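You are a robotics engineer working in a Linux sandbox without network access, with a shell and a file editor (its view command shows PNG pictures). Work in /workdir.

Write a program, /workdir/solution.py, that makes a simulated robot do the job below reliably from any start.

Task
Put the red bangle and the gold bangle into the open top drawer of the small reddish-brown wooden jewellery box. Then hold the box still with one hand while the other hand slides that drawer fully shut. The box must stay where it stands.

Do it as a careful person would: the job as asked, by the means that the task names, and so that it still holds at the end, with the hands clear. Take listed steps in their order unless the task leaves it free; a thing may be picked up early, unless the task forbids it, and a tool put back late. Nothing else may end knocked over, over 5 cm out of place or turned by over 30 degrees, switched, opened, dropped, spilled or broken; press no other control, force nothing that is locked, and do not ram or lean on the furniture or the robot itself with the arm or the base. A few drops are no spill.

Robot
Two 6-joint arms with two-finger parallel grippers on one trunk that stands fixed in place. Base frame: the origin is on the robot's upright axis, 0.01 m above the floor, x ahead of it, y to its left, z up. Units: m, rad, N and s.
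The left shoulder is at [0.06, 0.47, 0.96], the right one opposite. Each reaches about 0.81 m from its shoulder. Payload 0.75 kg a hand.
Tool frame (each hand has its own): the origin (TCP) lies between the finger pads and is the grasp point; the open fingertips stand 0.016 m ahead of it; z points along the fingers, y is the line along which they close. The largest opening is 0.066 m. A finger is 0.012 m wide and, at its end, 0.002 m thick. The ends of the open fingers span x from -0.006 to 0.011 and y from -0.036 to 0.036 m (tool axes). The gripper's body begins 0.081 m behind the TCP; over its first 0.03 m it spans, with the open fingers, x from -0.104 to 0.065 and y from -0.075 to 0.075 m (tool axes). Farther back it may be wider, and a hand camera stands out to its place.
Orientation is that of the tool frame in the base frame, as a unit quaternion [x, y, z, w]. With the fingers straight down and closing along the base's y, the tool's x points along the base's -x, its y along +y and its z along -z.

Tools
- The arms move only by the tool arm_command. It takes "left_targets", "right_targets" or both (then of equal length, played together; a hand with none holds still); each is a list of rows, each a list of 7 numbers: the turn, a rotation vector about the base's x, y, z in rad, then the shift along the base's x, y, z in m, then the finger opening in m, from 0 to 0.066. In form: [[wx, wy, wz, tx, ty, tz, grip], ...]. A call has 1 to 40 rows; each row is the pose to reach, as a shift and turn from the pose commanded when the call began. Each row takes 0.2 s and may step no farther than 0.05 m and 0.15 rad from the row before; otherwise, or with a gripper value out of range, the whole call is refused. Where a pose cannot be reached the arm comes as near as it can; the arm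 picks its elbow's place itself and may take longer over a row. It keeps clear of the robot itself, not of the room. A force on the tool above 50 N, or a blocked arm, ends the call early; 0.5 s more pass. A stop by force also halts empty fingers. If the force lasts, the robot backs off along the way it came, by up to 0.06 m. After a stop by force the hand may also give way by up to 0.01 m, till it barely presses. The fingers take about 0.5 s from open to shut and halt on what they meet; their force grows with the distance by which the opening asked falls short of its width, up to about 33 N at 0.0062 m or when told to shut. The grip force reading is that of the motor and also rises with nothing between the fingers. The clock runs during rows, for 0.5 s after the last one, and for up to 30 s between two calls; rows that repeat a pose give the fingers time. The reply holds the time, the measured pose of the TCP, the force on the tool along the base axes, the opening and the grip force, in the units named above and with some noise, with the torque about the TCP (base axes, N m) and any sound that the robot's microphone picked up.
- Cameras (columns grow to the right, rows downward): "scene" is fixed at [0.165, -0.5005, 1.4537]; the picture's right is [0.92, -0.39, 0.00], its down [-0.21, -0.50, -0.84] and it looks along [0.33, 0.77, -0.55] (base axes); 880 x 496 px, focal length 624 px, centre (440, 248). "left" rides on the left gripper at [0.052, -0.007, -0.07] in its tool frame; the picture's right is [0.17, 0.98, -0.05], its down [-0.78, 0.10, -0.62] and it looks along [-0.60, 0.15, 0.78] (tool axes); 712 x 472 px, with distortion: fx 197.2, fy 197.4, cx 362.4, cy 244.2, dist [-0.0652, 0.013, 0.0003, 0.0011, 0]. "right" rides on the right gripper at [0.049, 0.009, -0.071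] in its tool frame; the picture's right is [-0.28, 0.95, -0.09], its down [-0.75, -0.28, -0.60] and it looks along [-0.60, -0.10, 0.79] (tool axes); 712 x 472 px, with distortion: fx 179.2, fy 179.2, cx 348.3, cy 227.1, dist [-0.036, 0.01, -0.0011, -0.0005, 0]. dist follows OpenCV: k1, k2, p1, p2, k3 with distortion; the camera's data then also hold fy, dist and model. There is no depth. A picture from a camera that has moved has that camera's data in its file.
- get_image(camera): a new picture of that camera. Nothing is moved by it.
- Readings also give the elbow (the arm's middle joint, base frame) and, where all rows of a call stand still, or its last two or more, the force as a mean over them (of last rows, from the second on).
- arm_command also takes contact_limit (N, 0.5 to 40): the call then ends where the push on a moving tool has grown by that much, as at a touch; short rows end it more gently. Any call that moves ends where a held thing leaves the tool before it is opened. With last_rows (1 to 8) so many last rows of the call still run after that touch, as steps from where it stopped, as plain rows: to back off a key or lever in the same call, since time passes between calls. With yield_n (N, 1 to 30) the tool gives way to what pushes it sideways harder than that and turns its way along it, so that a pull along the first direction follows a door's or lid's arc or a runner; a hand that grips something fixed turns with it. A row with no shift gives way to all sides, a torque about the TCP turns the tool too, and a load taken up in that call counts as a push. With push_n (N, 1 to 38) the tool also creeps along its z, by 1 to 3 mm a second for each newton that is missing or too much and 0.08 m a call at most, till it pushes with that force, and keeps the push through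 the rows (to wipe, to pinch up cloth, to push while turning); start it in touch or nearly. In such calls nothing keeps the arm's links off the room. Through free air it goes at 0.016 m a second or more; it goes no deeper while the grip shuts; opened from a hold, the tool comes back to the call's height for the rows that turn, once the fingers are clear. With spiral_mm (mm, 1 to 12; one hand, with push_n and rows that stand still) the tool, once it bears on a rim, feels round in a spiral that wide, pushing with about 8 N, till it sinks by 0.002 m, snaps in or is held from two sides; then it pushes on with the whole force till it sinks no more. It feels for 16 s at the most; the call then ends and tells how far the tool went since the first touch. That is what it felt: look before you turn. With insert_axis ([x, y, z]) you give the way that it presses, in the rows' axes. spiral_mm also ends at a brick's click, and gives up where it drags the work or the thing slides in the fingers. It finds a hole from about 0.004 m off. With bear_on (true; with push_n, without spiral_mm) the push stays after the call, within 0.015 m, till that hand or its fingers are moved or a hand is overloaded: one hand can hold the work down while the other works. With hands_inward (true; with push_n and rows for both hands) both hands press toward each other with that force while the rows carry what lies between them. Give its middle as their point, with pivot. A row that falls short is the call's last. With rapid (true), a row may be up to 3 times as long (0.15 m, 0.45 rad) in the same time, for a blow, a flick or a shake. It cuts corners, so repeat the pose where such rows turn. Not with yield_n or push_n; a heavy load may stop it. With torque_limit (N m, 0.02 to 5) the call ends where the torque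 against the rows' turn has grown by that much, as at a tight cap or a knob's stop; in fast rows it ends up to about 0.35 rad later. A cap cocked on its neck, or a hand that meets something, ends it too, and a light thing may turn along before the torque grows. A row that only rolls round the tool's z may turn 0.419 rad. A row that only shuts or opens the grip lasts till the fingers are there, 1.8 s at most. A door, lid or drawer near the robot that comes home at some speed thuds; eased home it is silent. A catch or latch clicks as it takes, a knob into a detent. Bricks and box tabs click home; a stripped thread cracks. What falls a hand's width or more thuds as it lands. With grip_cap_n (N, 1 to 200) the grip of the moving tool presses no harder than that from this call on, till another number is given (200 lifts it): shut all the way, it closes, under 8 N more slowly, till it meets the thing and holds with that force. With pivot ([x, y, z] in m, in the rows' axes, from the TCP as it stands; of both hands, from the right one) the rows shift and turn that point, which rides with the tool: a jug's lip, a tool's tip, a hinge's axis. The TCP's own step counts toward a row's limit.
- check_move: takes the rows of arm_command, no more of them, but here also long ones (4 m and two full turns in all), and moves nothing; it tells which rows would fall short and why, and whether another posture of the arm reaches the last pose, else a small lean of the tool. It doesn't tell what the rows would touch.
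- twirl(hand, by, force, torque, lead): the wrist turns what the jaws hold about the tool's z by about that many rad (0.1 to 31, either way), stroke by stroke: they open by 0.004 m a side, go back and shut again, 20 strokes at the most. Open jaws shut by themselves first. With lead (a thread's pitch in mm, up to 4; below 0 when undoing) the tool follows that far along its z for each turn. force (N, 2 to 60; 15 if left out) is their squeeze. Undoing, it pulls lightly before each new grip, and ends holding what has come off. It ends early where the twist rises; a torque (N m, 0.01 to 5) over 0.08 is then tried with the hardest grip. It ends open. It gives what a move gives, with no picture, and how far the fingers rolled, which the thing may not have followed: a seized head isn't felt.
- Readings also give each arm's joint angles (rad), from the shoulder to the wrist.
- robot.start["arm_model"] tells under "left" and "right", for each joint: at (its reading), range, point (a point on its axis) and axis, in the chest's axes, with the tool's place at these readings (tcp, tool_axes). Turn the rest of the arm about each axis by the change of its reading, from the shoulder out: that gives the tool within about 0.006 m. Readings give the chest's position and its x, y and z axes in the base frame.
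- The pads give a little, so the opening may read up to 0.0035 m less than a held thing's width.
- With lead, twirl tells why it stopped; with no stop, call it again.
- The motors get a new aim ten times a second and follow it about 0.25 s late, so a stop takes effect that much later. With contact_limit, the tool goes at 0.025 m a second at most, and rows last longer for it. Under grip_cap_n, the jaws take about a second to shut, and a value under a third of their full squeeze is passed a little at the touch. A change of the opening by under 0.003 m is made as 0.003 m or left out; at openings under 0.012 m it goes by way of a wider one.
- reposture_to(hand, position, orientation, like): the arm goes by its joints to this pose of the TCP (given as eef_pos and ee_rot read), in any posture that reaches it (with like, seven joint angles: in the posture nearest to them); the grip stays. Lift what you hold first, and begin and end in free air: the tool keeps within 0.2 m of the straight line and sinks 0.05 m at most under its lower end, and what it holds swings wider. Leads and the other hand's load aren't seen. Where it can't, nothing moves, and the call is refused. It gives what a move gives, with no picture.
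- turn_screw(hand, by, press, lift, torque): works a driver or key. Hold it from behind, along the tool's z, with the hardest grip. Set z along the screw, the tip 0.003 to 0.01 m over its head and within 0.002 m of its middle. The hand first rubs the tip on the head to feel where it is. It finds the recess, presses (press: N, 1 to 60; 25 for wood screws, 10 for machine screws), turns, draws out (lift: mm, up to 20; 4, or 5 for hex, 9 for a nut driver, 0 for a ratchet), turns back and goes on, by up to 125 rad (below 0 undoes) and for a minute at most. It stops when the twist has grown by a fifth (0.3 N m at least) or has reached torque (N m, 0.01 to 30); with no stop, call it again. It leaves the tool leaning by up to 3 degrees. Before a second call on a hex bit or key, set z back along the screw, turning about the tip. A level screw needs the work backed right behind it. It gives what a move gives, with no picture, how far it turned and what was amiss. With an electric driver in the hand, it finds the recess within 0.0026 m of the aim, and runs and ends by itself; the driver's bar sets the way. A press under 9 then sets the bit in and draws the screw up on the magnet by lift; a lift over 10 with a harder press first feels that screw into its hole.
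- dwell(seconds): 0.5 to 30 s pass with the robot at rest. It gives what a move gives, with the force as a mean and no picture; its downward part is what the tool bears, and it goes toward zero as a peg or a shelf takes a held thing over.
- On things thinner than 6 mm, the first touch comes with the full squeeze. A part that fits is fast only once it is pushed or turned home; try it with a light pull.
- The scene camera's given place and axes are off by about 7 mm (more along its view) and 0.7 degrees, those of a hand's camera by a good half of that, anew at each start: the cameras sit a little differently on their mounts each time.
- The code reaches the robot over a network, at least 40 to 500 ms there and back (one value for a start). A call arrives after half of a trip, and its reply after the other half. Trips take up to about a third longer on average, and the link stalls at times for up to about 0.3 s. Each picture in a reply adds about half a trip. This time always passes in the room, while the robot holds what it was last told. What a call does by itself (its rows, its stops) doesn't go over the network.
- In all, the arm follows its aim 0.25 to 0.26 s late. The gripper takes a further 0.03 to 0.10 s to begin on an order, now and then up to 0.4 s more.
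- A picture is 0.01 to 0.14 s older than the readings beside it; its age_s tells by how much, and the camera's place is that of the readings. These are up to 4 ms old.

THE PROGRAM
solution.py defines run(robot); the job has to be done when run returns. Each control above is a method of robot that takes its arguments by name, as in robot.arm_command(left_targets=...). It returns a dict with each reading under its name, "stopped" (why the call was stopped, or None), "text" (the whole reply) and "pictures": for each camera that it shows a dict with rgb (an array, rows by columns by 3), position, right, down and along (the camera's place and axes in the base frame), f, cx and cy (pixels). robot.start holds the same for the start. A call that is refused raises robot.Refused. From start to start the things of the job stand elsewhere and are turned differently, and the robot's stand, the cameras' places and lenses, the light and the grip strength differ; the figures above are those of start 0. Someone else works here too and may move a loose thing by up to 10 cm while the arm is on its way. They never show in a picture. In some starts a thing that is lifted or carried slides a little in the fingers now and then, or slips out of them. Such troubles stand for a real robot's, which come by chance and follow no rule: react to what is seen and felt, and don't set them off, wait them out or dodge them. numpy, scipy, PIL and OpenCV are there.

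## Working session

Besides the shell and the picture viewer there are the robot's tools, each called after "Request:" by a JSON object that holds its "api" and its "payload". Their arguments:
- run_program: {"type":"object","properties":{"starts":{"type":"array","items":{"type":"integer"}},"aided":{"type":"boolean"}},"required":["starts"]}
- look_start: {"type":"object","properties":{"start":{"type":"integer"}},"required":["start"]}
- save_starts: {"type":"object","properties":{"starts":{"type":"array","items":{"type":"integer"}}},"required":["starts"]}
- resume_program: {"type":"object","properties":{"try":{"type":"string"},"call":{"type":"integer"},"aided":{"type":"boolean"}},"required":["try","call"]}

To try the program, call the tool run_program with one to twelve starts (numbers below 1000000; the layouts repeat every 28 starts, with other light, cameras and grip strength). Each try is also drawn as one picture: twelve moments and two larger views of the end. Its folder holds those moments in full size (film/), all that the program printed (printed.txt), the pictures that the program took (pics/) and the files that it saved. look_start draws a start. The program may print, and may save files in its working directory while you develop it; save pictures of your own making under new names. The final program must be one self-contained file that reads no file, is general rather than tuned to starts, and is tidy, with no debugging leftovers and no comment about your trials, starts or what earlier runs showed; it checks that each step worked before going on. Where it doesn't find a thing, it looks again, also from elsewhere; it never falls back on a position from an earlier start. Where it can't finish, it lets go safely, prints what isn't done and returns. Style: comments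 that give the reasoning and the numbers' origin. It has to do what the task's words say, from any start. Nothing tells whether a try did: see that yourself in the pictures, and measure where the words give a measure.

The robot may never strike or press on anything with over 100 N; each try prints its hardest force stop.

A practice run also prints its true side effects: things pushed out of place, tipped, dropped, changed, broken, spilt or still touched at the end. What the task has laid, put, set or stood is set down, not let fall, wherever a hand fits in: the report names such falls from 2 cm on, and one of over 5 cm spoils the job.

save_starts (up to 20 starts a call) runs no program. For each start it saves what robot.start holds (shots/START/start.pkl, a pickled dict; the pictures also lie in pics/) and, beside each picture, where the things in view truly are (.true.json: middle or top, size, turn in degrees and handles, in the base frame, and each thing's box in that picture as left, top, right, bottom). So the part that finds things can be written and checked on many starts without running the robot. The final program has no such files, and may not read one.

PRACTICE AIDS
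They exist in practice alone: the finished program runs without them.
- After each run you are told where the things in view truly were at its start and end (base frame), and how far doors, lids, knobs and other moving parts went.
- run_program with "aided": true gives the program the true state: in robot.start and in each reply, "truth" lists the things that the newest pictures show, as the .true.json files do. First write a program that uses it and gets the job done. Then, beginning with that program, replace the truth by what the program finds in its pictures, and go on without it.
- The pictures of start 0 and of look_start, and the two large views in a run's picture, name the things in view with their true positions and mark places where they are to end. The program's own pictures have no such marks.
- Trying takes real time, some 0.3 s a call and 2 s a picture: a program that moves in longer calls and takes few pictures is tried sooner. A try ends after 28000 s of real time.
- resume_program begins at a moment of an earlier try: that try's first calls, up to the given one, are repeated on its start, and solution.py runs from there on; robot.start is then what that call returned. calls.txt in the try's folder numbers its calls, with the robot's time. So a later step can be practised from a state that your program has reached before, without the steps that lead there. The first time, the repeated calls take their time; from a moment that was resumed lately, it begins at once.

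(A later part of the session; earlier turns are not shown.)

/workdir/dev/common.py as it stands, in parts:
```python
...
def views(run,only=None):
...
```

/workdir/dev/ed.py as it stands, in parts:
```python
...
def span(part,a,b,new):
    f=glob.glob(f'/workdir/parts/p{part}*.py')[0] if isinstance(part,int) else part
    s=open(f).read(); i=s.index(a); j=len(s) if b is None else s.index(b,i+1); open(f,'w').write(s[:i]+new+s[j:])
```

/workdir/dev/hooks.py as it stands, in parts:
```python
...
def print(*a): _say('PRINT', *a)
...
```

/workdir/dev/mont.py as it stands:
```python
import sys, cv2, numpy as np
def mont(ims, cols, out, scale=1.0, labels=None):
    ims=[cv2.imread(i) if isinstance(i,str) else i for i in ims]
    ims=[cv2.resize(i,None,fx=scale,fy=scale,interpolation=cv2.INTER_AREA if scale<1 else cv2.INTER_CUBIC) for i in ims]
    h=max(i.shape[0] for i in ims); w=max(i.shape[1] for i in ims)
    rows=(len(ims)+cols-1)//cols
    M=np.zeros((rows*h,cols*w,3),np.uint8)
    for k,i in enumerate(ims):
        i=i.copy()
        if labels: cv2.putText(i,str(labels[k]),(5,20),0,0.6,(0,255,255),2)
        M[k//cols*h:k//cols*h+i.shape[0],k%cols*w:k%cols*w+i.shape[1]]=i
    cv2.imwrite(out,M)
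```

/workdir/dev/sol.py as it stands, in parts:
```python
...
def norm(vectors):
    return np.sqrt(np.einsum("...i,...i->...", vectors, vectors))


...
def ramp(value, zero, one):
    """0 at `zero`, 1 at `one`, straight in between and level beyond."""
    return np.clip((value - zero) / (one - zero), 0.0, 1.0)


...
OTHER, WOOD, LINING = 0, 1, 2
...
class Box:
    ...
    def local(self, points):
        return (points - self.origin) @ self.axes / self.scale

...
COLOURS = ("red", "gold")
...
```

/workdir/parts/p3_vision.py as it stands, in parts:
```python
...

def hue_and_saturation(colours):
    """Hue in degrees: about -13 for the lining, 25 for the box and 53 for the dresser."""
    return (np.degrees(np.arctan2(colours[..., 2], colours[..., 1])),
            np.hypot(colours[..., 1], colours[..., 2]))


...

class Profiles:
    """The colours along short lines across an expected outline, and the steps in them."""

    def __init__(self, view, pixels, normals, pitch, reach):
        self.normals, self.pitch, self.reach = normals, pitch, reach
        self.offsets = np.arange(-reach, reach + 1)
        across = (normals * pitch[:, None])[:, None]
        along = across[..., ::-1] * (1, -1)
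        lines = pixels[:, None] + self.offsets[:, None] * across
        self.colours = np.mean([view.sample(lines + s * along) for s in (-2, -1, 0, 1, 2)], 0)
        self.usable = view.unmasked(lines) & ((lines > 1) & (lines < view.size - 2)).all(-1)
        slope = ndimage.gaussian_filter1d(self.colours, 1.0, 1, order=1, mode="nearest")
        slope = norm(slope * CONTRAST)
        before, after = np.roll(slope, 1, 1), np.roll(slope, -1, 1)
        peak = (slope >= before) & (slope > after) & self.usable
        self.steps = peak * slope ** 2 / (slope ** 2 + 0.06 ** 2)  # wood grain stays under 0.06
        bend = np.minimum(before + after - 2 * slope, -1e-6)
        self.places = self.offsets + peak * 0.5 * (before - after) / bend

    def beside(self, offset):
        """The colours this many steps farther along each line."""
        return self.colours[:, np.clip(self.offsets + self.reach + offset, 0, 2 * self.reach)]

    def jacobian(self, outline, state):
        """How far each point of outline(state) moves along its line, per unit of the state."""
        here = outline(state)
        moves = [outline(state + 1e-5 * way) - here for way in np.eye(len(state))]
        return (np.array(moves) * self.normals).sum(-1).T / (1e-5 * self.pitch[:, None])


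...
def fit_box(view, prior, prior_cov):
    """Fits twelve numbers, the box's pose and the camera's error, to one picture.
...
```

```bash
cd /workdir && cat parts/p8_task.py; cat dev/hooks.py dev/common.py dev/lg.sh dev/ed.py dev/build.sh; ls runs
```

```text
# ---------------------------------------------------------------- the job

SLOT_X = 0.039       # the bangles lie side by side, each about 6 mm from a side of the drawer
HOLD_FORCE = 24      # N read while pressing on the box's top; about 5 of them are friction
SHUT_WITHIN = 0.002  # what a close picture can tell of the drawer's travel


class Job:
    def __init__(self, robot):
        self.world = World(robot)
        self.arms = list(self.world.arms.values())
        self.drawer_shut = False

    # Getting about and looking

    def travel(self, arm, goal, held=None):
        arm.regain_command()
        arm.follow(Planner(self.world, arm).route(goal, held), 0.025)

    def park(self, arm):
        if norm(arm.joints - arm.home) > 0.2:
            self.travel(arm, arm.home)

    def look_at(self, arm, targets, seed=0):
        self.park(self.world.other(arm))
        self.travel(arm, Planner(self.world, arm).viewpoint(targets, seed))
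        return self.world.look(arm.hand)

    def nearest_arm(self, point):
        return min(self.arms, key=lambda arm: norm(arm.shoulder - point))

    def find_box(self):
        """With both hands at home, out of the scene camera's way, looks for the box; failing
        that, with each hand's camera turned toward the work in steps."""
        world = self.world
        lookouts = [(None, 0)] + [(arm, angle) for angle in (0.8, 0.3, 1.2) for arm in self.arms]
        for arm, angle in lookouts:
            if arm:
                goal = arm.home + (-np.sign(arm.shoulder[1]) * angle, 0, 0, 0, -0.4, 0)
                arm.follow(np.linspace(arm.joints, goal, 200), 0.025)
            view = world.picture(arm.hand if arm else "scene")
            if world.search_box(view) and world.study(view).shows_box:
                return
        world.box = None
        raise Failed("the jewellery box is nowhere in sight")

    def survey(self):
        """Each hand looks twice at its side of the table and at the box, from a safe distance.
        That fixes the box's size and shows how each hand is bent."""
        for arm in self.arms:
            for seed in range(2):
                box = self.world.box
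                places = self.world.table_places(0.03)
                places = places[norm(places - box.origin) < (0.33, 0.22)[seed]]
                near = norm(places - arm.shoulder)
                self.look_at(arm, places[near < np.median(near)], seed)

    def find_bangle(self, colour):
        """Where the bangle lies. If that isn't known, looks in turn at what is not yet seen."""
        world = self.world
        unseen = world.table_places(0.025)
        for seed in range(10):
            if colour in world.bangles or len(unseen) == 0:
                break
            first = unseen[norm(unseen - world.box.world((0, -0.1, 0))).argmin()]
            patch = norm(unseen - first) < 0.16
            view = self.look_at(self.nearest_arm(first), unseen[patch], seed)
            missed = ~world.sees(view, unseen)[1] | (norm(unseen - view.eye) > 0.5)
            unseen = unseen[missed & (norm(unseen - first) > 0.04)]
        if colour not in world.bangles:
            raise Failed(f"the {colour} bangle is nowhere in sight")
        return world.bangles[colour]

    # The bangles

    def slots(self, colour):
        """The two places in the drawer, each with a cost: a bangle takes the side on which it
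        lay, or the side that the other one has left free."""
        world = self.world
        for other in COLOURS:
            if other != colour and world.in_tray(other):
                side = np.sign(world.box.local(world.bangles[other].centre)[0])
                return [(-side * SLOT_X, 0), (side * SLOT_X, 30)]
        side = -1 if colour == "red" else 1
        return [(side * SLOT_X, 0), (-side * SLOT_X, 3)]

    def plan_grasp(self, colour):
        """The arm and grasp that cost the least together with the set-down that they allow."""
        best, least = None, BARRED
        for arm in self.arms:
            planner = Planner(self.world, arm)
            for cost, position, axes, held in planner.grasps(self.world.bangles[colour]):
                if cost < least:
                    cost += planner.set_down(held, self.slots(colour), arm.solve(position, axes))[0]
                if cost < least:
                    best, least = (arm, position, axes, held), cost
        if best is None:
            raise Failed(f"no hand can take the {colour} bangle to the drawer")
        return best

    def approach(self, colour):
        """Brings a hand's open fingers just above the bangle, which may be moved meanwhile."""
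        world = self.world
        for _ in range(5):
            ring = self.find_bangle(colour)
            arm, position, axes, held = self.plan_grasp(colour)
            self.park(world.other(arm))
            arm.grip = PINCH_OPEN
            self.travel(arm, arm.solve(position + HOVER * UP, axes))
            for height in (0.03, STANDOFF):
                seen = world.look(arm.hand).bangles.get(colour)
                if seen is None or norm(seen.centre - ring.centre) > 0.015:
                    break
                arm.glide(seen.centre - axes @ held.centre + height * UP, axes)
            else:
                return arm, held
        raise Failed(f"the hand did not get over the {colour} bangle")

    def pick(self, colour):
        """Pinches the bangle with the fingertips on the table, and lifts it."""
        arm, held = self.approach(colour)
        position, axes = arm.pose()
        tip = position + axes @ leading_point(axes, -UP)
        height = tip[2] - self.world.box.table
        went = arm.touch_down(height, 0.015)
        if went is None or went < height - 0.012:
            raise Failed("the fingertips did not meet the table")
        position, axes = arm.pose()
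        self.world.touched(arm, position + axes @ leading_point(axes, -UP), 0)
        arm.set_grip(0)
        self.check_grip(arm, colour)
        arm.shift(HOVER * UP)
        return arm, held

    def check_grip(self, arm, colour):
        if not 0.002 < arm.opening < 0.013:  # the tube is about 8 mm thick, and the pads give
            raise Failed(f"the fingers don't hold the {colour} bangle")

    def see_held(self, arm, colour, held):
        """How the bangle sits in the fingers now; it may have slid or turned in them."""
        self.check_grip(arm, colour)
        view = self.world.picture(arm.hand)
        self.world.measure_box(view)
        position, axes = arm.pose()
        ring = Ring(position + axes @ held.centre, axes @ held.axes)
        pinch = position + axes @ (TIP - TUBE_RADIUS * UP)
        ring, score, _ = refine_ring(view, self.world.box, ring, pinch, 0.003, 0.12)
        if score < 0.4:
            return held
        return Ring((ring.centre - position) @ axes, axes.T @ ring.axes)

    def put_in(self, arm, colour, held):
        """Carries the bangle over the drawer, lowers it until it touches, and lets go."""
        world = self.world
        del world.bangles[colour]
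        for _ in range(4):
            held = self.see_held(arm, colour, held)
            cost, path, axes = Planner(world, arm).set_down(held, self.slots(colour), arm.joints)
            if cost >= BARRED:
                raise Failed(f"the {colour} bangle cannot go into the drawer as it is held")
            if norm(arm.pose()[0] - path[0]) < 0.025 and norm(turn_of(arm.pose()[1].T @ axes)) < 0.3:
                break
            self.travel(arm, arm.solve(path[0], axes), held)
        for position in path[:3]:
            arm.glide(position, axes, step=0.008)
        if arm.touch_down(arm.pose()[0][2] - path[3][2], 0.01, firmness=0.0015) is None:
            raise Failed(f"the {colour} bangle did not meet the drawer's floor")
        position, axes = arm.pose()
        world.bangles[colour] = Ring(position + axes @ held.centre)
        arm.set_grip(RELEASE_OPEN)
        arm.shift(0.016 * UP, step=0.008)
        arm.glide(path[0], axes, within=0.01)
        world.look(arm.hand)

    # The drawer

    def bring_to(self, arm, point, axes, way):
        """Brings the shut fingertips just before a point of the box, by a look from close by."""
        def before(distance):
            return touching_at(self.world.box.world(point), axes, way) - distance * way

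        arm.grip = 0
        self.travel(arm, arm.solve(before(0.03), axes))
        self.world.measure_box(self.world.picture(arm.hand))
        arm.glide(before(STANDOFF), axes)
        return (before(0) - arm.pose()[0]) @ way

    def shut_drawer(self):
        world = self.world
        (holder, top, hold_axes), (pusher, front, push_axes) = plan_closing(world)
        gap = self.bring_to(holder, top, hold_axes, -UP)
        if holder.touch_down(gap, 0.015, force=HOLD_FORCE) is None:
            raise Failed("the holding hand did not meet the box's top")
        way = world.box.axes[:, 1]
        stroke = self.bring_to(pusher, front, push_axes, way) + world.box.travel * world.box.scale
        depths = np.r_[np.linspace(0, stroke - 0.009, 6)[1:], stroke + np.arange(-0.0075, 0.02, 0.0015)]
        pushes = []
        for went, stuck, push in pusher.creep(way, depths):
            pushes.append(push)
            print("push %.1f %.1f %.1f" % ((went - stroke) * 1e3, stuck * 1e3, push))
            firm = stuck > 0.003 or push > np.median(pushes[-7:]) + 7
            if went > stroke + 0.005 or firm and went > stroke - 0.006:
                break
        pusher.shift(-0.03 * way)
        holder.shift(0.04 * UP)
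        self.park(holder)
        world.state[BOX, 5] = 0
        world.loosen(BOX, (0.002, 0.002, 0, 0.02, 0, 0.005))
        world.box = Box(world.state[BOX])
        self.look_at(pusher, world.box.world(grid((-0.1, 0.1), (-0.08, -0.06), KNOB_Z, 0.01)))
        self.drawer_shut = world.box.travel < SHUT_WITHIN

    # All of it

    def recover(self):
        for arm in self.arms:
            if norm(arm.joints - arm.home) > 0.2:
                arm.shift(0.04 * UP)

    def do(self):
        world = self.world
        for arm in self.arms:
            arm.regain_command()
            arm.glide(*arm.pose(arm.home), step=0.03, within=0.02)
        self.find_box()
        self.survey()
        for _ in range(5):
            todo = [colour for colour in COLOURS if not world.in_tray(colour)]
            if not todo:
                break
            try:
                arm, held = self.pick(todo[0])
                self.put_in(arm, todo[0], held)
            except Failed as trouble:
                print(trouble)
                self.recover()
        self.look_at(arm, world.tray_places(0.02))
        for arm in self.arms:
            self.park(arm)
        world.look("scene")
        self.shut_drawer()
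        for arm in self.arms:
            self.park(arm)
        world.look("scene")


def run(robot):
    Job(robot).do()


# ======== development instrumentation (not part of the final program)
import pickle as _pk, time as _time, traceback as _tb, copy as _copy, functools as _ft
_LOG = []; _TXT = []; _S = {'n': 0, 't': 0, 'truth': {}, 'depth': 0}
def _say(*a): _TXT.append('%3d %5.1f ' % (_S['n'], _S['t']) + ' '.join(str(x) for x in a))
def _f(v, k=1000, d=0): return '[' + ' '.join(('%.' + str(d) + 'f') % (x * k) for x in np.ravel(v)) + ']'
def _truebox():
    T = _S['truth']
    if 'jewelry chest' not in T or 'jewelry chest top drawer' not in T: return None
    b, d = T['jewelry chest'], T['jewelry chest top drawer']
    k = sum(b['size']) / (.197 + .146 + .191)
    if 'yaw0' not in _S:
        h = np.array(d['handles'][0]) - b['centre']; _S['yaw0'] = (np.arctan2(h[0], -h[1]) - np.radians(b['yaw'])) / 2
    return np.array([*b['centre'][:2], b['foot_top_z'][0], np.radians(b['yaw']) + _S['yaw0'], k, d['now'] / k])
def _note(r):
    for t in r.get('truth') or []: _S['truth'][t['name']] = t
    if r.get('truth'): _S['bangles'] = [t for t in r['truth'] if t['name'] == 'bangle']
class _Spy:
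    def __init__(s, r): s._r = r; s.start = r.start; s.Refused = r.Refused; _note(r.start); _LOG.append((0, 'start', {}, s._strip(r.start)))
    def _strip(s, r):
        r = dict(r); r['pictures'] = {k: {a: b for a, b in p.items() if a != 'rgb'} for k, p in r.get('pictures', {}).items()}; return r
    def __getattr__(s, name):
        def call(**k):
            _S['n'] += 1
            try: r = getattr(s._r, name)(**k)
            except s.Refused as e: _say('REFUSED', name, e); raise
            _S['t'] = r.get('time', _S['t']); _note(r); _LOG.append((_S['n'], name, k, s._strip(r)))
            odd = [x for x in r if not x.startswith(('left_', 'right_', 'chest')) and 'allow a turn' not in x and not x.startswith('stop') and x not in ('stopped', 'text', 'time', 'pictures', 'truth')]
            if r.get('stopped') or odd and name != 'get_image': _say('!!', name, r.get('stopped'), {x: r[x] for x in odd})
            return r
        return call
def _wrap(cls, name, after=None, before=None):
    old = getattr(cls, name)
    @_ft.wraps(old)
    def new(*a, **k):
        n0 = _S['n']
        if before: before(*a, **k)
        out = old(*a, **k)
        _S['calls'] = _S['n'] - n0
        if after: after(out, *a, **k)
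        return out
    setattr(cls, name, new)
def _force(a): return _f(a.readings[a.hand + '_wrist_force'], 1)
_fit = fit_box
def fit_box(*a):
    _S['fit'] = _fit(*a); return _S['fit']
_among = rings_among
def rings_among(view, box, *a):
    out = _among(view, box, *a)
    _say('   rings', *['%s %.2f/%.2f' % (_f(box.local(r.centre)), s, c) for r, s, c in out if s > .4]); return out
def _mb(out, w, view):
    tb = _truebox(); f = _S['fit']
    _say('view', view.name, 'ok' if view.shows_box else 'NO', '%.2f' % f[2], f[3], 'boxerr', _f((w.state[0] - (0 if tb is None else tb)) * [1e3, 1e3, 1e3, 57.3, 100, 1e3], 1, 1),
         'cam', _f(view.error * ([57.3] * 3 + [1e3] * 3), 1, 1), 'true bangles', *[_f(w.box.local(np.array(t['centre']))) + 't%d' % t['tilt'] for t in _S.get('bangles', [])])
    _LOG.append((_S['n'], 'view', {'name': view.name}, dict(state=w.state.copy(), error=view.error, fit=f, ok=view.shows_box, pivot=view.pivot, frame=view.frame, mask=cv2.imencode('.png', view.robot_mask)[1], tb=tb, bangles=_S.get('bangles'), joints={h: a.joints for h, a in w.arms.items()}, opening={h: a.opening for h, a in w.arms.items()})))
_wrap(World, 'measure_box', _mb)
_wrap(World, 'touched', None, lambda w, a, p, h: _say('touched gap %.1f' % (1e3 * (p[2] - w.box.world(h * UP)[2]))))
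def _fo(out, a, path, *r, **k):
    _LOG.append((_S['n'], 'follow', {'hand': a.hand, **k}, dict(aim=path[-1], first=path[0], joints=a.joints, command=a.command, side=a.side.copy(), bias=a.bias.copy())))
    _S.setdefault('errs', []).append(_f(a.pose()[0] - a.pose(path[-1])[0]) + (_force(a) if k.get('touching') else ''))
def _errs(): return ''.join(_S.pop('errs', []))
_wrap(Arm, 'follow', _fo)
_wrap(Arm, 'glide', lambda o, a, p, *r, **k: _say('  glide', a.hand, _errs(), 'F', _force(a)))
_wrap(Arm, 'touch_down', lambda o, a, e, *r, **k: _say('  feel', a.hand, 'exp %.1f' % (e * 1e3), 'went', o and '%.1f' % (o * 1e3), _errs()))
_wrap(Arm, 'set_grip', lambda o, a, g, **k: _say('  grip', a.hand, g, a.opening, a.readings[a.hand + '_finger_force']))
_wrap(Job, 'travel', lambda o, j, a, *r, **k: _say('  travel', a.hand, _errs(), 'q', _f(a.joints, 1, 2), 'bias', _f(a.bias), 'open', a.opening))
def _sh(o, j, a, c, held):
    p, R = a.pose(); b = j.world.box
    _say('held', _f(held.centre, d=1), '->', _f(o.centre, d=1), 'tilt %.0f' % np.degrees(np.arccos(np.clip(o.axes[:, 2] @ held.axes[:, 2], -1, 1))), 'at', _f(b.local(p + R @ o.centre)), 'score %.2f/%.2f' % _S['ref'][1:], 'open', a.opening)
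    _LOG.append((_S['n'], 'held', {}, dict(centre=p + R @ o.centre, axes=R @ o.axes, prior=(p + R @ held.centre, R @ held.axes), pose=(p, R))))
_ref = refine_ring
def refine_ring(*a, **k):
    _S['ref'] = _ref(*a, **k); return _S['ref']
_wrap(Job, 'see_held', _sh)
for _n in ('find_box', 'survey', 'pick', 'put_in', 'shut_drawer', 'recover'):
    _wrap(Job, _n, None, (lambda n: lambda j, *a, **k: _say('==', n, *[x for x in a if isinstance(x, str)]))(_n))
_print = print
def print(*a): _say('PRINT', *a)
_run = run
def run(robot):
    t0, c0 = _time.time(), _time.process_time()
    try: _run(_Spy(robot))
    except Exception: print(_tb.format_exc()[-900:])
    _say('real %.0f cpu %.0f' % (_time.time() - t0, _time.process_time() - c0))
    open('log.txt', 'w').write('\n'.join(_TXT) + '\n'); _pk.dump(_LOG, open('log.pkl', 'wb'))
import sys,glob,pickle,json,time,os
sys.path.insert(0,'/workdir/dev')
src=''.join(open(f).read() for f in sorted(glob.glob('/workdir/parts/p*.py')))
open('/workdir/dev/sol.py','w').write(src)
import sol
from sol import *
from mont import mont
from tab import truth
np.set_printoptions(linewidth=200,suppress=True,precision=3)
def truebox(things):
    if isinstance(things,dict): things=[things['jewelry chest'],things['jewelry chest top drawer']]
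    b=[t for t in things if t['name']=='jewelry chest'][0]; d=[t for t in things if t['name']=='jewelry chest top drawer'][0]
    k=sum(b['size'])/(.197+.146+.191); h=np.array(d['handles'][0])-b['centre']
    return np.array([*b['centre'][:2],b['foot_top_z'][0],(np.radians(b['yaw'])+np.arctan2(h[0],-h[1]))/2,k,d['now']/k])
def rpose(r,h): return np.array(r[h+'_eef_pos']),Rotation.from_quat(r[h+'_ee_rot']).as_matrix()
def overlay(view,rgb,box,err,z=1,crop=None):
    im=cv2.resize(np.ascontiguousarray(rgb[...,::-1]),None,fx=z,fy=z,interpolation=cv2.INTER_CUBIC)
    cs,_=cv2.findContours(cv2.resize(view.robot_mask,None,fx=z,fy=z),cv2.RETR_LIST,cv2.CHAIN_APPROX_NONE); cv2.drawContours(im,cs,-1,(255,128,0),1)
    idx,px,n,zoom,sides=visible_edges(view,box,err)
    for p,a,b in zip(px,*sides):
        cv2.circle(im,tuple((((p+.5)*z-.5)*8).round().astype(int).tolist()),10,(0,255,0) if a!=b else (0,255,255),-1,cv2.LINE_AA,3)
    if crop:
        c=((view.project(box.world([0,-.04,.11]),err)[0])*z).astype(int); im=cv2.getRectSubPix(im,(crop,crop),(float(c[0]),float(c[1])))
    return im
def handviews(path):
    log=pickle.load(open(path,'rb')); last=log[0][1]; tb=truebox(last['truth'])
    for t,r in log:
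        if 'time' in r: last=r
        for h,p in r.get('pictures',{}).items():
            if h!='scene':
                P,R=rpose(last,h); v=View(h,p,P,R)
                v.mask_out([P+o@R.T for o in hand_outline(last[h+'_opening'],(.05,0,-.07))[:5]]); v.robot_mask=cv2.dilate(v.robot_mask,np.ones((15,15),np.uint8))
                v.rgb=p['rgb']; v.reading=last
                yield v,tb
class Fake:
    def __init__(s,d): s.start=d
def load(run):
    run=glob.glob('/workdir/runs/'+run)[0]; L=pickle.load(open(run+'/log.pkl','rb'))
    for k,p in L[0][3]['pictures'].items(): p['rgb']=cv2.imread(f'{run}/pics/000_{k}.png')[...,::-1]
    return run,L
def views(run,only=None):
    run,L=load(run); pics={}
    for n,kind,k,r in L:
        if kind=='get_image': pics[n]=r['pictures'][k['camera']]
        if kind=='view' and (only is None or n in only):
            p=dict(pics[n]); f=sorted(glob.glob(f'{run}/pics/*.png'),key=lambda x:int(os.path.basename(x).split('_')[0]))[2+len(pics)]; p['rgb']=cv2.imread(f)[...,::-1]
            v=View(k['name'],p,r['pivot'],r['frame']); v.robot_mask=cv2.imdecode(r['mask'],0); v.error=r['error']; v.rgb=p['rgb']; v.n=n; v.rec=r; v.box=Box(r['state'][0])
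            yield v
#!/bin/bash
# usage: lg.sh run [from [to]]
awk -v a=${2:-0} -v b=${3:-9999} '/^ *[0-9]+ +[0-9.]+ /{n=$1} n>=a && n<=b' /workdir/runs/$1/log.txt | grep -v 'rings$' | grep -v '^  *[~^]*$' | grep -v 'in new$\|out = old' | sed 's/true bangles/T/; s/  */ /g' | cut -c1-${W:-210}
import glob
def sub(part,old,new,count=1):
    f=glob.glob(f'/workdir/parts/p{part}*.py')[0] if isinstance(part,int) else part
    s=open(f).read(); assert s.count(old)>=1,('missing',old[:60]); assert count==0 or s.count(old)==count,('many',old[:60]); open(f,'w').write(s.replace(old,new))
def span(part,a,b,new):
    f=glob.glob(f'/workdir/parts/p{part}*.py')[0] if isinstance(part,int) else part
    s=open(f).read(); i=s.index(a); j=len(s) if b is None else s.index(b,i+1); open(f,'w').write(s[:i]+new+s[j:])
#!/bin/bash
cd /workdir
if [ "$1" = final ]; then cat parts/p*.py > solution.py; else cat parts/p*.py dev/hooks.py > solution.py; fi
python -B -c "import solution" && wc -l solution.py
003_start16
004_start10
005_start15
005_start3
006_start10
007_start0
007_start1
007_start11
007_start2
007_start4
007_start5
```

```bash
cd /workdir && cat dev/t_acc.py dev/t_col.py dev/t_plan.py dev/show.py dev/t_scene.py; cat dev/tab.py | head -30; ls shots | tr '\n' ' '
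```

```text
from common import *
rng=np.random.default_rng(0); good=[];bad=[]; ims=[];lab=[]
for f in sorted(glob.glob('runs/'+sys.argv[1])):
    V=list(views(f[5:]))
    for v in V:
        if v.name=='scene' or v.rec['tb'] is None: continue
        tb=v.rec['tb']; cov=np.diag(np.r_[.002,.002,.002,.005,.01,.002,[.04]*3,[.006]*3]**2)
        st,inf,sh,n=fit_box(v,np.r_[tb,v.error*[1,1,1,0,0,0]],cov)
        if n==0: continue
        good.append((sh,n,f[5:],v.n))
        if sh<.3+6/n and n>30: ims.append(overlay(v,v.rgb,Box(st),st[6:])); lab.append('%s:%d %.2f %d'%(f[5:],v.n,sh,n))
        for i in range(2):
            a=rng.uniform(0,6.3); st,inf,sh,n=fit_box(v,np.r_[tb+[.08*np.cos(a),.08*np.sin(a),0,rng.normal()*.2,0,0],v.error*[1,1,1,0,0,0]],cov)
            if n: bad.append((sh,n))
for name,L in (('good',good),('bad',bad)):
    A=np.array([l[:2] for l in L])
    for lo,hi in ((12,30),(30,60),(60,100),(100,400)):
        m=(A[:,1]>=lo)&(A[:,1]<hi); print(name,lo,m.sum(),np.percentile(A[m,0],[0,5,25,50,75,95,100]).round(2))
if ims: mont([cv2.resize(i,(480,318),interpolation=cv2.INTER_AREA) for i in ims[:12]],4,'dev/m1.png',1,lab)
from common import *
for f in sorted(glob.glob('runs/'+sys.argv[1])):
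    acc={}
    for v in views(f[5:]):
        if v.rec['tb'] is None: continue
        tb=v.rec['tb']; cov=np.diag(np.r_[.002,.002,.002,.005,.01,.002,[.04]*3,[.006]*3]**2)
        st,inf,sh,n=fit_box(v,np.r_[tb,v.error*[1,1,1,0,0,0]],cov)
        if n<70: continue
        b=Box(st); idx,px,nr,zoom,sides=visible_edges(v,b,st[6:])
        for sg,side in zip((-1,1),sides):
            c=v.sample((px+sg*nr*3*np.clip(.0006*zoom,1,3)[:,None])[None])[0]
            for m in (1,2): acc.setdefault((v.name,m),[]).append(c[side==m])
    line=f[5:]
    for k in sorted(acc):
        c=np.vstack(acc[k]); h,s=hue_and_saturation(c)
        if len(c)>10: line+=' | %s%s h%s s%s'%(k[0][0],'_WL'[k[1]],np.percentile(h,[15,50,85]).round().astype(int),(100*np.percentile(s,[15,50])).round().astype(int))
    print(' '.join(line.split()))
from common import *
class Fake:
    def __init__(s,d): s.start=d
def setq(arm,q): arm.readings[arm.hand+'_joint angles']=list(np.insert((q-arm.zero)*arm.signs,2,0))
def mk(s):
    d=pickle.load(open(f'/workdir/shots/{s}/start.pkl','rb')); T=truth(s); tb=truebox(T)
    w=World(Fake(d)); w.state[0]=tb; w.box=Box(tb)
    bs=sorted(T['bangles'],key=lambda q:-q[1])
    w.bangles={c:Ring(np.array([*b[:2],tb[2]+TUBE_RADIUS*tb[4]])) for c,b in zip(COLOURS,bs)}
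    loc=w.box.local(np.c_[CELLS.reshape(-1,2),np.zeros(w.bare.size)]); w.bare=((loc[:,1]<.03)&(abs(loc[:,0])<.4)).reshape(PLAN_SHAPE)
    for a in w.arms.values(): setq(a,a.home)
    return w
tl=lambda R:np.degrees(np.arccos(-R[2,2]))*np.sign(-R[2,0]+1e-9)
if __name__=='__main__':
  for s in range(int(sys.argv[1]),int(sys.argv[2])):
    w=mk(s); line='%2d'%s
    for c,sx in zip(COLOURS,(-1,1)):
        t0=time.time(); best=(999,)
        for h,a in w.arms.items():
            P=Planner(w,a)
            for g in sorted(P.grasps(w.bangles[c]),key=lambda g:g[0]):
                if g[0]>best[0]: break
                p=P.set_down(g[3],[(sx*.039,0),(-sx*.039,3)])
                if g[0]+p[0]<best[0]: best=(g[0]+p[0],h,g,p)
        if best[0]<999:
            _,h,g,p=best; line+=' | %s %s g%.1f t%.0f p%.1f t%.0f x%+.0f %.1fs'%(c[0],h[0],g[0],tl(g[2]),p[0],tl(p[2]),w.box.local(p[1][-1]+p[2]@g[3].centre)[0]*1e3,time.time()-t0)
        else: line+=' | none'
    t0=time.time()
    try:
        H,Q=plan_closing(w); line+=' | hold %s %s t%.0f push %s t%.0f al%.2f %.1fs'%(H[0].hand[0],H[1][:2],tl(H[2]),Q[1][0],tl(Q[2]),Q[2][:,2]@w.box.axes[:,1],time.time()-t0)
    except Failed as e: line+=' | noclose'
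    print(line,flush=True)
from common import *
ims=[];lab=[]
ov=os.environ.get('OV','1')=='1'
for a in sys.argv[1:]:
    run,ns=a.split(':')
    for v in views(run,list(map(int,ns.split(',')))):
        im=overlay(v,v.rgb,v.box,v.error) if ov else np.ascontiguousarray(v.rgb[...,::-1])
        ims.append(cv2.resize(im,None,fx=640/im.shape[1],fy=640/im.shape[1],interpolation=cv2.INTER_AREA)); lab.append(run+':%d'%v.n)
mont(ims,min(3,len(ims)) if len(ims)!=4 else 2,'/workdir/dev/m1.png',1,lab)
from common import *
ims=[]
for s in map(int,sys.argv[1:]):
    d=pickle.load(open(f'shots/{s}/start.pkl','rb')); tb=truebox(truth(s)); t0=time.time()
    v=View('scene',d['pictures']['scene']); res=[]
    for g in box_guesses(v):
        cov=np.diag(np.r_[.02,.02,.008,.1,.04,.004,[.007]*3,.004,.004,.008]**2); cov[2,2]+=(.774*.04)**2; cov[2,4]=cov[4,2]=.774*.04**2
        st,inf,sh,n=fit_box(v,np.r_[g,np.zeros(6)],cov); res.append((sh*n**.5,sh,n,st))
    i=int(np.argmax([r[0] for r in res])); _,sh,n,st=res[i]; e=st[:6]-tb
    print(s,i,'%.2f'%sh,n,(e*[1e3,1e3,1e3,57.3,100,1e3]).round(1),' '.join('%.2f'%r[1] for r in res),'%.1fs'%(time.time()-t0))
    ims.append(overlay(v,d['pictures']['scene']['rgb'],Box(st),st[6:],2.5,620))
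mont(ims[:6],3,'dev/m1.png',1,sys.argv[1:])
import json,pickle,glob,sys,numpy as np
def truth(s):
    T={}
    for c in ('scene','left','right'):
        for t in json.load(open(f'/workdir/shots/{s}/pics/000_{c}.true.json'))['things']:
            n=t['name']
            if n=='bangle':
                T.setdefault('bangles',{})[tuple(t['centre'])]=t
            else: T[n]=t
    return T
if __name__=='__main__':
  names=set()
  for s in sorted(int(p.split('/')[1]) for p in glob.glob('shots/*')):
    T=truth(s); d=pickle.load(open(f'shots/{s}/start.pkl','rb'))
    names|=set(T)
    b=T['jewelry chest']; c=np.array(b['centre']); y=np.radians(b['yaw'])
    R=np.array([[np.cos(y),-np.sin(y),0],[np.sin(y),np.cos(y),0],[0,0,1]])
    loc=lambda p:np.round(R.T@(np.array(p)-c),3)[:2].tolist()
    td=T['jewelry chest top drawer']
    print(s,b['centre'],b['size'],b['yaw'],b['foot_top_z'],'open',td['now'],td['shut_open'][1],'H',loc(td['handles'][0]),round(b['foot_top_z'][1]-td['handles'][0][2],3))
    print('    bang',[(k,loc(k),v['size'][0],v['size'][2]) for k,v in T['bangles'].items()],'clock',loc(T['alarm clock']['centre']) if 'alarm clock' in T else None)
    print('    L',d['left_eef_pos'],d['left_ee_rot'],'R',d['right_eef_pos'],d['right_ee_rot'],'chest',d['chest position'], 'sh',d['arm_model']['left']['point'][1], 'cam',d['pictures']['scene']['position'],d['pictures']['scene']['f'])
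  print(names)
0 1 10 11 12 13 14 15 16 17 18 19 2 20 21 22 23 24 25 26 27 28 29 3 30 31 32 33 34 35 36 37 38 39 4 5 6 7 8 9 
```

```bash
cd /workdir && export OMP_NUM_THREADS=1 && (time python dev/t_acc.py '00[67]*') 2>&1 | tail -12; python dev/t_col.py '00[67]*'
```

```text
good 12 12 [0.34 0.37 0.46 0.6  0.67 0.74 0.76]
good 30 14 [0.11 0.32 0.46 0.58 0.75 0.81 0.83]
good 60 21 [0.31 0.32 0.52 0.67 0.75 0.78 0.83]
good 100 41 [0.27 0.36 0.48 0.59 0.67 0.76 0.79]
bad 12 18 [0.01 0.06 0.12 0.22 0.4  0.46 0.5 ]
bad 30 36 [0.06 0.07 0.11 0.18 0.22 0.37 0.56]
bad 60 36 [0.06 0.09 0.12 0.17 0.27 0.45 0.6 ]
bad 100 77 [0.09 0.13 0.18 0.23 0.29 0.45 0.48]

real	0m8.681s
user	0m8.447s
sys	0m0.203s
006_start10 | lW h[-4 10 20] s[30 43] | rW h[-7 17 34] s[19 39] | rL h[-45 -18 27] s[16 53] | sW h[25 38 46] s[41 52] | sL h[-23 -17 -12] s[27 52]
007_start0 | lW h[16 26 33] s[31 59] | lL h[-10 -4 6] s[33 62] | rW h[ 6 17 24] s[37 52] | rL h[-17 -13 -6] s[25 49] | sW h[19 26 33] s[53 64] | sL h[-12 -5 2] s[23 51]
007_start1 | lW h[-47 -23 0] s[12 29] | lL h[-38 -24 -13] s[27 48] | rW h[-8 1 7] s[41 54] | rL h[-25 -19 -9] s[30 36] | sW h[22 29 34] s[70 81] | sL h[-5 -2 2] s[33 56]
007_start11 | lW h[ 4 15 23] s[14 39] | lL h[-15 -7 10] s[30 56] | rW h[26 33 40] s[42 63] | rL h[-9 -5 1] s[38 62] | sW h[13 25 30] s[64 82] | sL h[-19 -16 -4] s[25 71]
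007_start2 | lW h[ 8 22 34] s[17 37] | lL h[-10 -5 1] s[25 45] | rW h[16 25 35] s[37 54] | rL h[-5 -3 5] s[32 60] | sW h[20 25 37] s[50 59] | sL h[-14 -11 -4] s[25 54]
007_start4 | lW h[-13 1 16] s[21 36] | lL h[-30 -24 -17] s[30 53] | rW h[18 33 38] s[49 63] | rL h[-20 -13 10] s[14 30] | sW h[-3 14 23] s[47 66] | sL h[-29 -26 -15] s[38 65]
007_start5 | lW h[-24 -3 6] s[25 44] | lL h[-22 -16 10] s[41 55] | rW h[ 2 11 20] s[29 50] | rL h[-21 -17 8] s[31 62] | sW h[15 27 32] s[52 70] | sL h[-15 -13 -6] s[26 55]
```

```bash
cd /workdir && export OMP_NUM_THREADS=1 && cat > dev/t_acc2.py <<'E'
from common import *
V=[v for f in sorted(glob.glob('runs/'+sys.argv[1])) for v in views(f[5:]) if v.name!='scene' and v.rec['tb'] is not None]
def mk(w0,w1,w2,w3,s0,s1):
    def likeness(colours):
        hue, saturation = hue_and_saturation(colours)
        tinted = ramp(saturation, s0, s1)
        return np.stack([np.ones_like(hue), tinted * ramp(hue, w0, w1) * ramp(hue, w3, w2), tinted * ramp(hue, -60, -40) * ramp(hue, 22, 2)], -1)
    return likeness
for par in [(-12,8,36,55,.1,.3),(-60,-30,36,55,.1,.3),(-60,-30,36,55,.05,.2),(-80,-50,36,55,.03,.12),(-80,-50,40,60,.03,.12)]:
    sol.likeness=mk(*par); rng=np.random.default_rng(0); good=[];bad=[];same=[]
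    for v in V:
        tb=v.rec['tb']; cov=np.diag(np.r_[.002,.002,.002,.005,.01,.002,[.04]*3,[.006]*3]**2)
        st,inf,sh,n=fit_box(v,np.r_[tb,v.error*[1,1,1,0,0,0]],cov)
        if n<30: continue
        good.append((sh,n))
        for i in range(2):
            s2=fit_box(v,np.r_[tb,st[6:9]+rng.normal(size=3)*.04,0,0,0],cov)[0]; same.append(norm(s2[6:9]-st[6:9])<.02)
        for i in range(2):
            a=rng.uniform(0,6.3); s2,inf,sh,n=fit_box(v,np.r_[tb+[.08*np.cos(a),.08*np.sin(a),0,rng.normal()*.2,0,0],v.error*[1,1,1,0,0,0]],cov)
            if n>30: bad.append((sh,n))
    g=np.array(good)[:,0];b=np.array(bad)[:,0]
    print(par,'good',np.percentile(g,[0,5,25,50]).round(2),'bad',np.percentile(b,[50,75,95,100]).round(2),'auc %.3f'%(g[:,None]>b).mean(),'same %.2f'%np.mean(same))
E
python dev/t_acc2.py '00[67]*'
```

```text
(-12, 8, 36, 55, 0.1, 0.3) good [0.11 0.32 0.5  0.59] bad [0.2  0.27 0.48 0.61] auc 0.955 same 0.79
(-60, -30, 36, 55, 0.1, 0.3) good [0.33 0.45 0.54 0.61] bad [0.23 0.33 0.5  0.79] auc 0.973 same 0.83
(-60, -30, 36, 55, 0.05, 0.2) good [0.33 0.5  0.55 0.61] bad [0.23 0.32 0.49 0.79] auc 0.981 same 0.83
(-80, -50, 36, 55, 0.03, 0.12) good [0.32 0.49 0.57 0.62] bad [0.24 0.32 0.5  0.77] auc 0.982 same 0.81
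(-80, -50, 40, 60, 0.03, 0.12) good [0.31 0.48 0.55 0.61] bad [0.24 0.31 0.49 0.77] auc 0.979 same 0.81
```

```bash
cd /workdir && export OMP_NUM_THREADS=1 && python - <<'E'
import sys; sys.path.insert(0,'dev')
from ed import *
span(3,'def hue_and_saturation','class Profiles','''def likeness(colours):
    """How well colours suit OTHER, WOOD and LINING. The hue is about -13 degrees for the lining,
    25 for the box and 53 for the dresser; in shade or under a cast the box's goes down to -45."""
    hue = np.degrees(np.arctan2(colours[..., 2], colours[..., 1]))
    tinted = ramp(norm(colours[..., 1:]), 0.05, 0.2) * ramp(hue, -60, -35)
    return np.stack([np.ones_like(hue), tinted * ramp(hue, 55, 36), tinted * ramp(hue, 22, 2)], -1)


''')
E
python dev/t_scene.py $(seq 0 19) > /tmp/a.txt & sleep 3; cd /workdir; OMP_NUM_THREADS=1 python dev/t_scene.py $(seq 20 39) > /tmp/b.txt; wait; cat /tmp/a.txt /tmp/b.txt | sed 's/  */ /g' | cut -c1-90
```

```text
0 4 0.69 198 [ 9.8 -6.5 -0.2 -1.1 -1. 1.3] 0.67 0.66 0.64 0.66 0.69 0.66 0.51 0.68 0.30 0.
1 3 0.68 200 [12.7 3. -5.5 -0.3 -1.3 1.2] 0.65 0.65 0.65 0.68 0.22 0.64 0.64 0.65 0.32 0.1
2 1 0.61 199 [ 6.8 -12.1 -9.2 -0.4 -0.8 0.9] 0.60 0.61 0.60 0.60 0.58 0.59 0.62 0.17 0.18 
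3 2 0.57 244 [ 0.6 -2.3 1.4 -0.4 -0.7 -0.3] 0.56 0.56 0.57 0.56 0.24 0.30 0.31 0.23 0.31 0
4 0 0.60 195 [ 8.8 -9. -6.5 -0.4 -0.8 -0.3] 0.60 0.59 0.58 0.58 0.34 0.59 0.32 0.58 0.33 0
5 9 0.67 211 [ 5.2 14.8 -6.8 -0.1 -0.3 0.3] 0.65 0.65 0.66 0.65 0.63 0.66 0.35 0.30 0.66 0
6 0 0.53 209 [15.2 4.3 -1. -0.3 -1. -0.4] 0.53 0.52 0.28 0.52 0.52 0.19 0.13 0.53 0.52 0.3
7 7 0.73 215 [ 8.1 12.9 -11.5 0.5 -2. 1.1] 0.73 0.72 0.73 0.72 0.72 0.22 0.18 0.73 0.21 0.
8 4 0.62 204 [ 2.2 -18.6 -2.7 0.1 -1. 1.9] 0.60 0.35 0.60 0.60 0.62 0.29 0.23 0.23 0.25 0.
9 1 0.73 201 [20.6 4.1 -9.6 -1.1 -1.3 0.6] 0.73 0.73 0.71 0.72 0.71 0.72 0.25 0.72 0.33 0.
10 3 0.61 212 [-7.2 4.3 -8.1 0.3 -0.7 0.8] 0.60 0.60 0.19 0.61 0.24 0.26 0.24 0.29 0.28 0.
11 3 0.62 206 [ 12.7 8.6 -10.3 0.1 -0.3 -0.9] 0.62 0.62 0.61 0.62 0.61 0.62 0.20 0.13 0.14
12 4 0.59 226 [-5.6 7.5 -4.3 0. 0. 0.5] 0.59 0.58 0.38 0.60 0.59 0.29 0.29 0.22 0.22 0.29 
13 9 0.64 201 [ 2. 11.3 4.8 -0.3 -0.2 2.5] 0.63 0.62 0.63 0.27 0.62 0.28 0.25 0.29 0.13 0.
14 8 0.61 230 [-10.1 9.4 6.7 0.6 0.4 3.7] 0.61 0.61 0.59 0.32 0.32 0.22 0.22 0.16 0.61 0.2
15 1 0.61 208 [15. -9.1 -7.3 -0.4 -1.1 -0.4] 0.60 0.61 0.58 0.59 0.59 0.27 0.26 0.60 0.59 
16 5 0.70 209 [ -8.2 -10. 1.2 -0.3 -1. 0.3] 0.70 0.33 0.67 0.18 0.68 0.70 0.16 0.29 0.23 0
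17 8 0.56 263 [ -2.5 -10.8 -8.9 1.3 -0.4 0.3] 0.55 0.55 0.55 0.45 0.37 0.40 0.54 0.43 0.56
18 3 0.68 207 [ 23.4 8.7 -12.8 0.2 -0.3 -0.7] 0.68 0.68 0.67 0.68 0.67 0.67 0.68 0.26 0.25
19 2 0.59 249 [ 4.4 -4.7 -10.4 0.2 -1.1 0.7] 0.58 0.59 0.59 0.26 0.28 0.60 0.59 0.23 0.15 
20 1 0.61 207 [ 24.3 -28.1 -12.2 0.8 0.2 2.9] 0.61 0.61 0.59 0.61 0.28 0.33 0.61 0.61 0.25
21 5 0.48 213 [ 1.3 4.7 -8.8 -0. -1.1 0.8] 0.21 0.48 0.33 0.24 0.35 0.48 0.27 0.31 0.23 0.
22 1 0.62 255 [12.9 22. -5.3 -0.4 -1.1 2.5] 0.63 0.62 0.62 0.60 0.62 0.61 0.41 0.63 0.29 0
23 2 0.63 212 [ 4.2 -4.6 -10. -0.5 -1. -1.1] 0.62 0.63 0.63 0.61 0.62 0.63 0.27 0.62 0.63 
24 3 0.60 240 [ -2. -2.1 -14.1 -0.1 -0.8 0.9] 0.60 0.36 0.60 0.60 0.59 0.40 0.33 0.16 0.34
25 0 0.56 214 [-6. 15.9 -7.8 0.9 -0.1 0.3] 0.56 0.55 0.39 0.54 0.55 0.21 0.55 0.23 0.36 0.
26 5 0.62 209 [ 6. -3.9 -10.2 -0.5 -0.4 -0.6] 0.61 0.61 0.61 0.24 0.24 0.62 0.24 0.17 0.33
27 0 0.55 197 [ 9.8 0.9 -14.5 0.1 -1.8 0.4] 0.55 0.53 0.43 0.53 0.41 0.41 0.30 0.31 0.53 0
28 5 0.66 193 [-0.5 5.9 -2.7 0.4 -1.3 1.6] 0.64 0.63 0.63 0.63 0.19 0.66 0.17 0.64 0.64 0.
29 6 0.59 202 [-7. -3.5 -4.6 -0.1 -1. -0.2] 0.58 0.58 0.57 0.58 0.58 0.57 0.59 0.24 0.38 0
30 3 0.61 252 [-0.6 -3.8 -5.7 -1.1 -0.3 -0.9] 0.62 0.62 0.61 0.61 0.62 0.62 0.28 0.15 0.60
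31 2 0.54 238 [ 4.9 4.2 -6.1 -0.1 -1.5 -0.7] 0.54 0.54 0.54 0.53 0.54 0.21 0.23 0.31 0.27 
32 4 0.45 200 [-25.8 -15.6 -2.3 0.3 -0.8 -1.5] 0.26 0.43 0.28 0.30 0.45 0.31 0.28 0.42 0.3
33 3 0.55 214 [15.3 5.2 -9.2 -0.6 -0.6 -0.3] 0.55 0.55 0.54 0.55 0.55 0.54 0.54 0.53 0.55 
34 8 0.68 263 [ 3.1 -8. -7.1 -0.5 -2.1 1.5] 0.68 0.69 0.65 0.67 0.67 0.67 0.33 0.30 0.68 0
35 2 0.69 275 [ 2.1 5.9 0.3 -0. -0.4 -0.2] 0.68 0.68 0.69 0.66 0.68 0.22 0.15 0.65 0.68 0.
36 2 0.60 241 [-4.9 9.6 -2.2 -0.1 -0.8 -0.5] 0.59 0.59 0.60 0.59 0.41 0.55 0.15 0.57 0.58 
37 2 0.68 243 [ 3.7 1.6 -4.2 -0.6 -1.1 -0.8] 0.67 0.67 0.68 0.67 0.65 0.30 0.67 0.28 0.38 
38 4 0.57 208 [-18. 25.6 0.3 1.6 0.7 -0.5] 0.56 0.57 0.31 0.55 0.57 0.56 0.54 0.56 0.55 0.
39 2 0.55 251 [50.8 -0.4 0. -1.2 1.5 5.3] 0.54 0.53 0.55 0.52 0.53 0.55 0.30 0.34 0.15 0.2
```

```bash
cd /workdir && export OMP_NUM_THREADS=1 && cat > /tmp/x.py <<'E'
import sys; sys.path.insert(0,'/workdir/dev')
from t_plan import *
for s in list(range(28))+[31]:
    w=mk(s); b=w.box
    print(s,(b.origin*1e3).round().astype(int),'yaw%.0f k%.2f tr%.0f'%(np.degrees(b.yaw),b.scale,b.travel*1e3),*[(b.local(w.bangles[c].centre)[:2]*1e3).round().astype(int) for c in COLOURS],'sh',(w.arms['left'].shoulder*1e3).round().astype(int))
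print(w.arms['left'].stops, w.arms['left'].lengths)
E
python /tmp/x.py | sed 's/  */ /g'
```

```text
0 [572 179 756] yaw-33 k1.00 tr98 [-147 30] [ 127 -161] sh [ 60 470 960]
1 [631 140 842] yaw-32 k1.10 tr90 [-154 -81] [ 198 -206] sh [ 60 470 960]
2 [568 65 757] yaw-32 k0.99 tr98 [-110 -101] [ 156 -153] sh [ 60 470 960]
3 [588 44 750] yaw-45 k0.99 tr95 [-220 -99] [ 51 -135] sh [ 60 470 960]
4 [626 25 831] yaw-86 k1.09 tr96 [-206 -54] [ 188 -117] sh [ 60 470 960]
5 [617 -3 825] yaw-43 k1.07 tr97 [-272 -108] [ 143 -167] sh [ 60 470 960]
6 [533 -38 774] yaw-38 k1.02 tr95 [-301 -10] [176 -73] sh [ 60 470 960]
7 [544 37 745] yaw1 k0.98 tr94 [-192 89] [ 45 -241] sh [ 60 470 960]
8 [620 83 774] yaw-46 k1.01 tr95 [-224 -128] [ 202 -131] sh [ 60 470 960]
9 [583 93 774] yaw-41 k1.01 tr96 [-235 -109] [ 151 -156] sh [ 60 470 960]
10 [530 -2 773] yaw-43 k1.01 tr98 [-237 -6] [201 -82] sh [ 60 470 960]
11 [ 466 -301 769] yaw-83 k1.00 tr97 [-217 -50] [227 -48] sh [ 60 470 960]
12 [537 42 854] yaw-43 k1.11 tr96 [-207 -19] [196 -60] sh [ 60 470 960]
13 [605 23 730] yaw-38 k0.96 tr98 [-236 -93] [ 59 -153] sh [ 60 470 960]
14 [630 123 733] yaw-21 k0.96 tr98 [-203 82] [ 16 -184] sh [ 60 470 960]
15 [608 28 769] yaw-49 k1.01 tr98 [-121 -130] [ 143 -146] sh [ 60 470 960]
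16 [617 -98 831] yaw-98 k1.10 tr98 [-207 -113] [166 -93] sh [ 60 470 960]
17 [530 -39 861] yaw-123 k1.12 tr96 [-194 -89] [190 97] sh [ 60 470 960]
18 [ 619 -135 841] yaw-100 k1.09 tr96 [-242 -109] [ 123 -140] sh [ 60 470 960]
19 [ 522 -299 744] yaw-93 k0.97 tr96 [-151 -59] [188 -66] sh [ 60 470 960]
20 [592 95 871] yaw-52 k1.13 tr90 [-227 -148] [ 111 -169] sh [ 60 470 960]
21 [ 551 -278 859] yaw-87 k1.12 tr98 [-181 -16] [ 132 -148] sh [ 60 470 960]
22 [643 97 856] yaw-42 k1.13 tr98 [-127 -129] [ 187 -177] sh [ 60 470 960]
23 [605 90 867] yaw-46 k1.13 tr98 [-117 -177] [ 79 -164] sh [ 60 470 960]
24 [566 36 836] yaw-17 k1.08 tr98 [-264 51] [ 137 -190] sh [ 60 470 960]
25 [536 41 837] yaw-36 k1.09 tr98 [-154 10] [ 262 -104] sh [ 60 470 960]
26 [555 33 755] yaw-42 k0.98 tr96 [-225 34] [ 120 -149] sh [ 60 470 960]
27 [579 22 847] yaw-66 k1.11 tr98 [-213 -56] [209 -26] sh [ 60 470 960]
31 [588 44 750] yaw-45 k0.99 tr95 [-220 -99] [ 51 -135] sh [ 60 470 960]
[[-3.034 -1.599 0.14 -3.034 0.15 -3.034]
 [ 3.034 1.398 2.891 3.034 2.179 3.034]] [0.306 0.3 0.2 ]
```

```bash
cd /workdir && python - <<'E'
import sys; sys.path.insert(0,'dev')
from mont import mont
import cv2
mont([cv2.imread(f'shots/{s}/pics/000_scene.png') for s in (3,19,21,14)],2,'dev/m1.png',1,['3','19','21','14'])
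E
```

```text
(no output)
```

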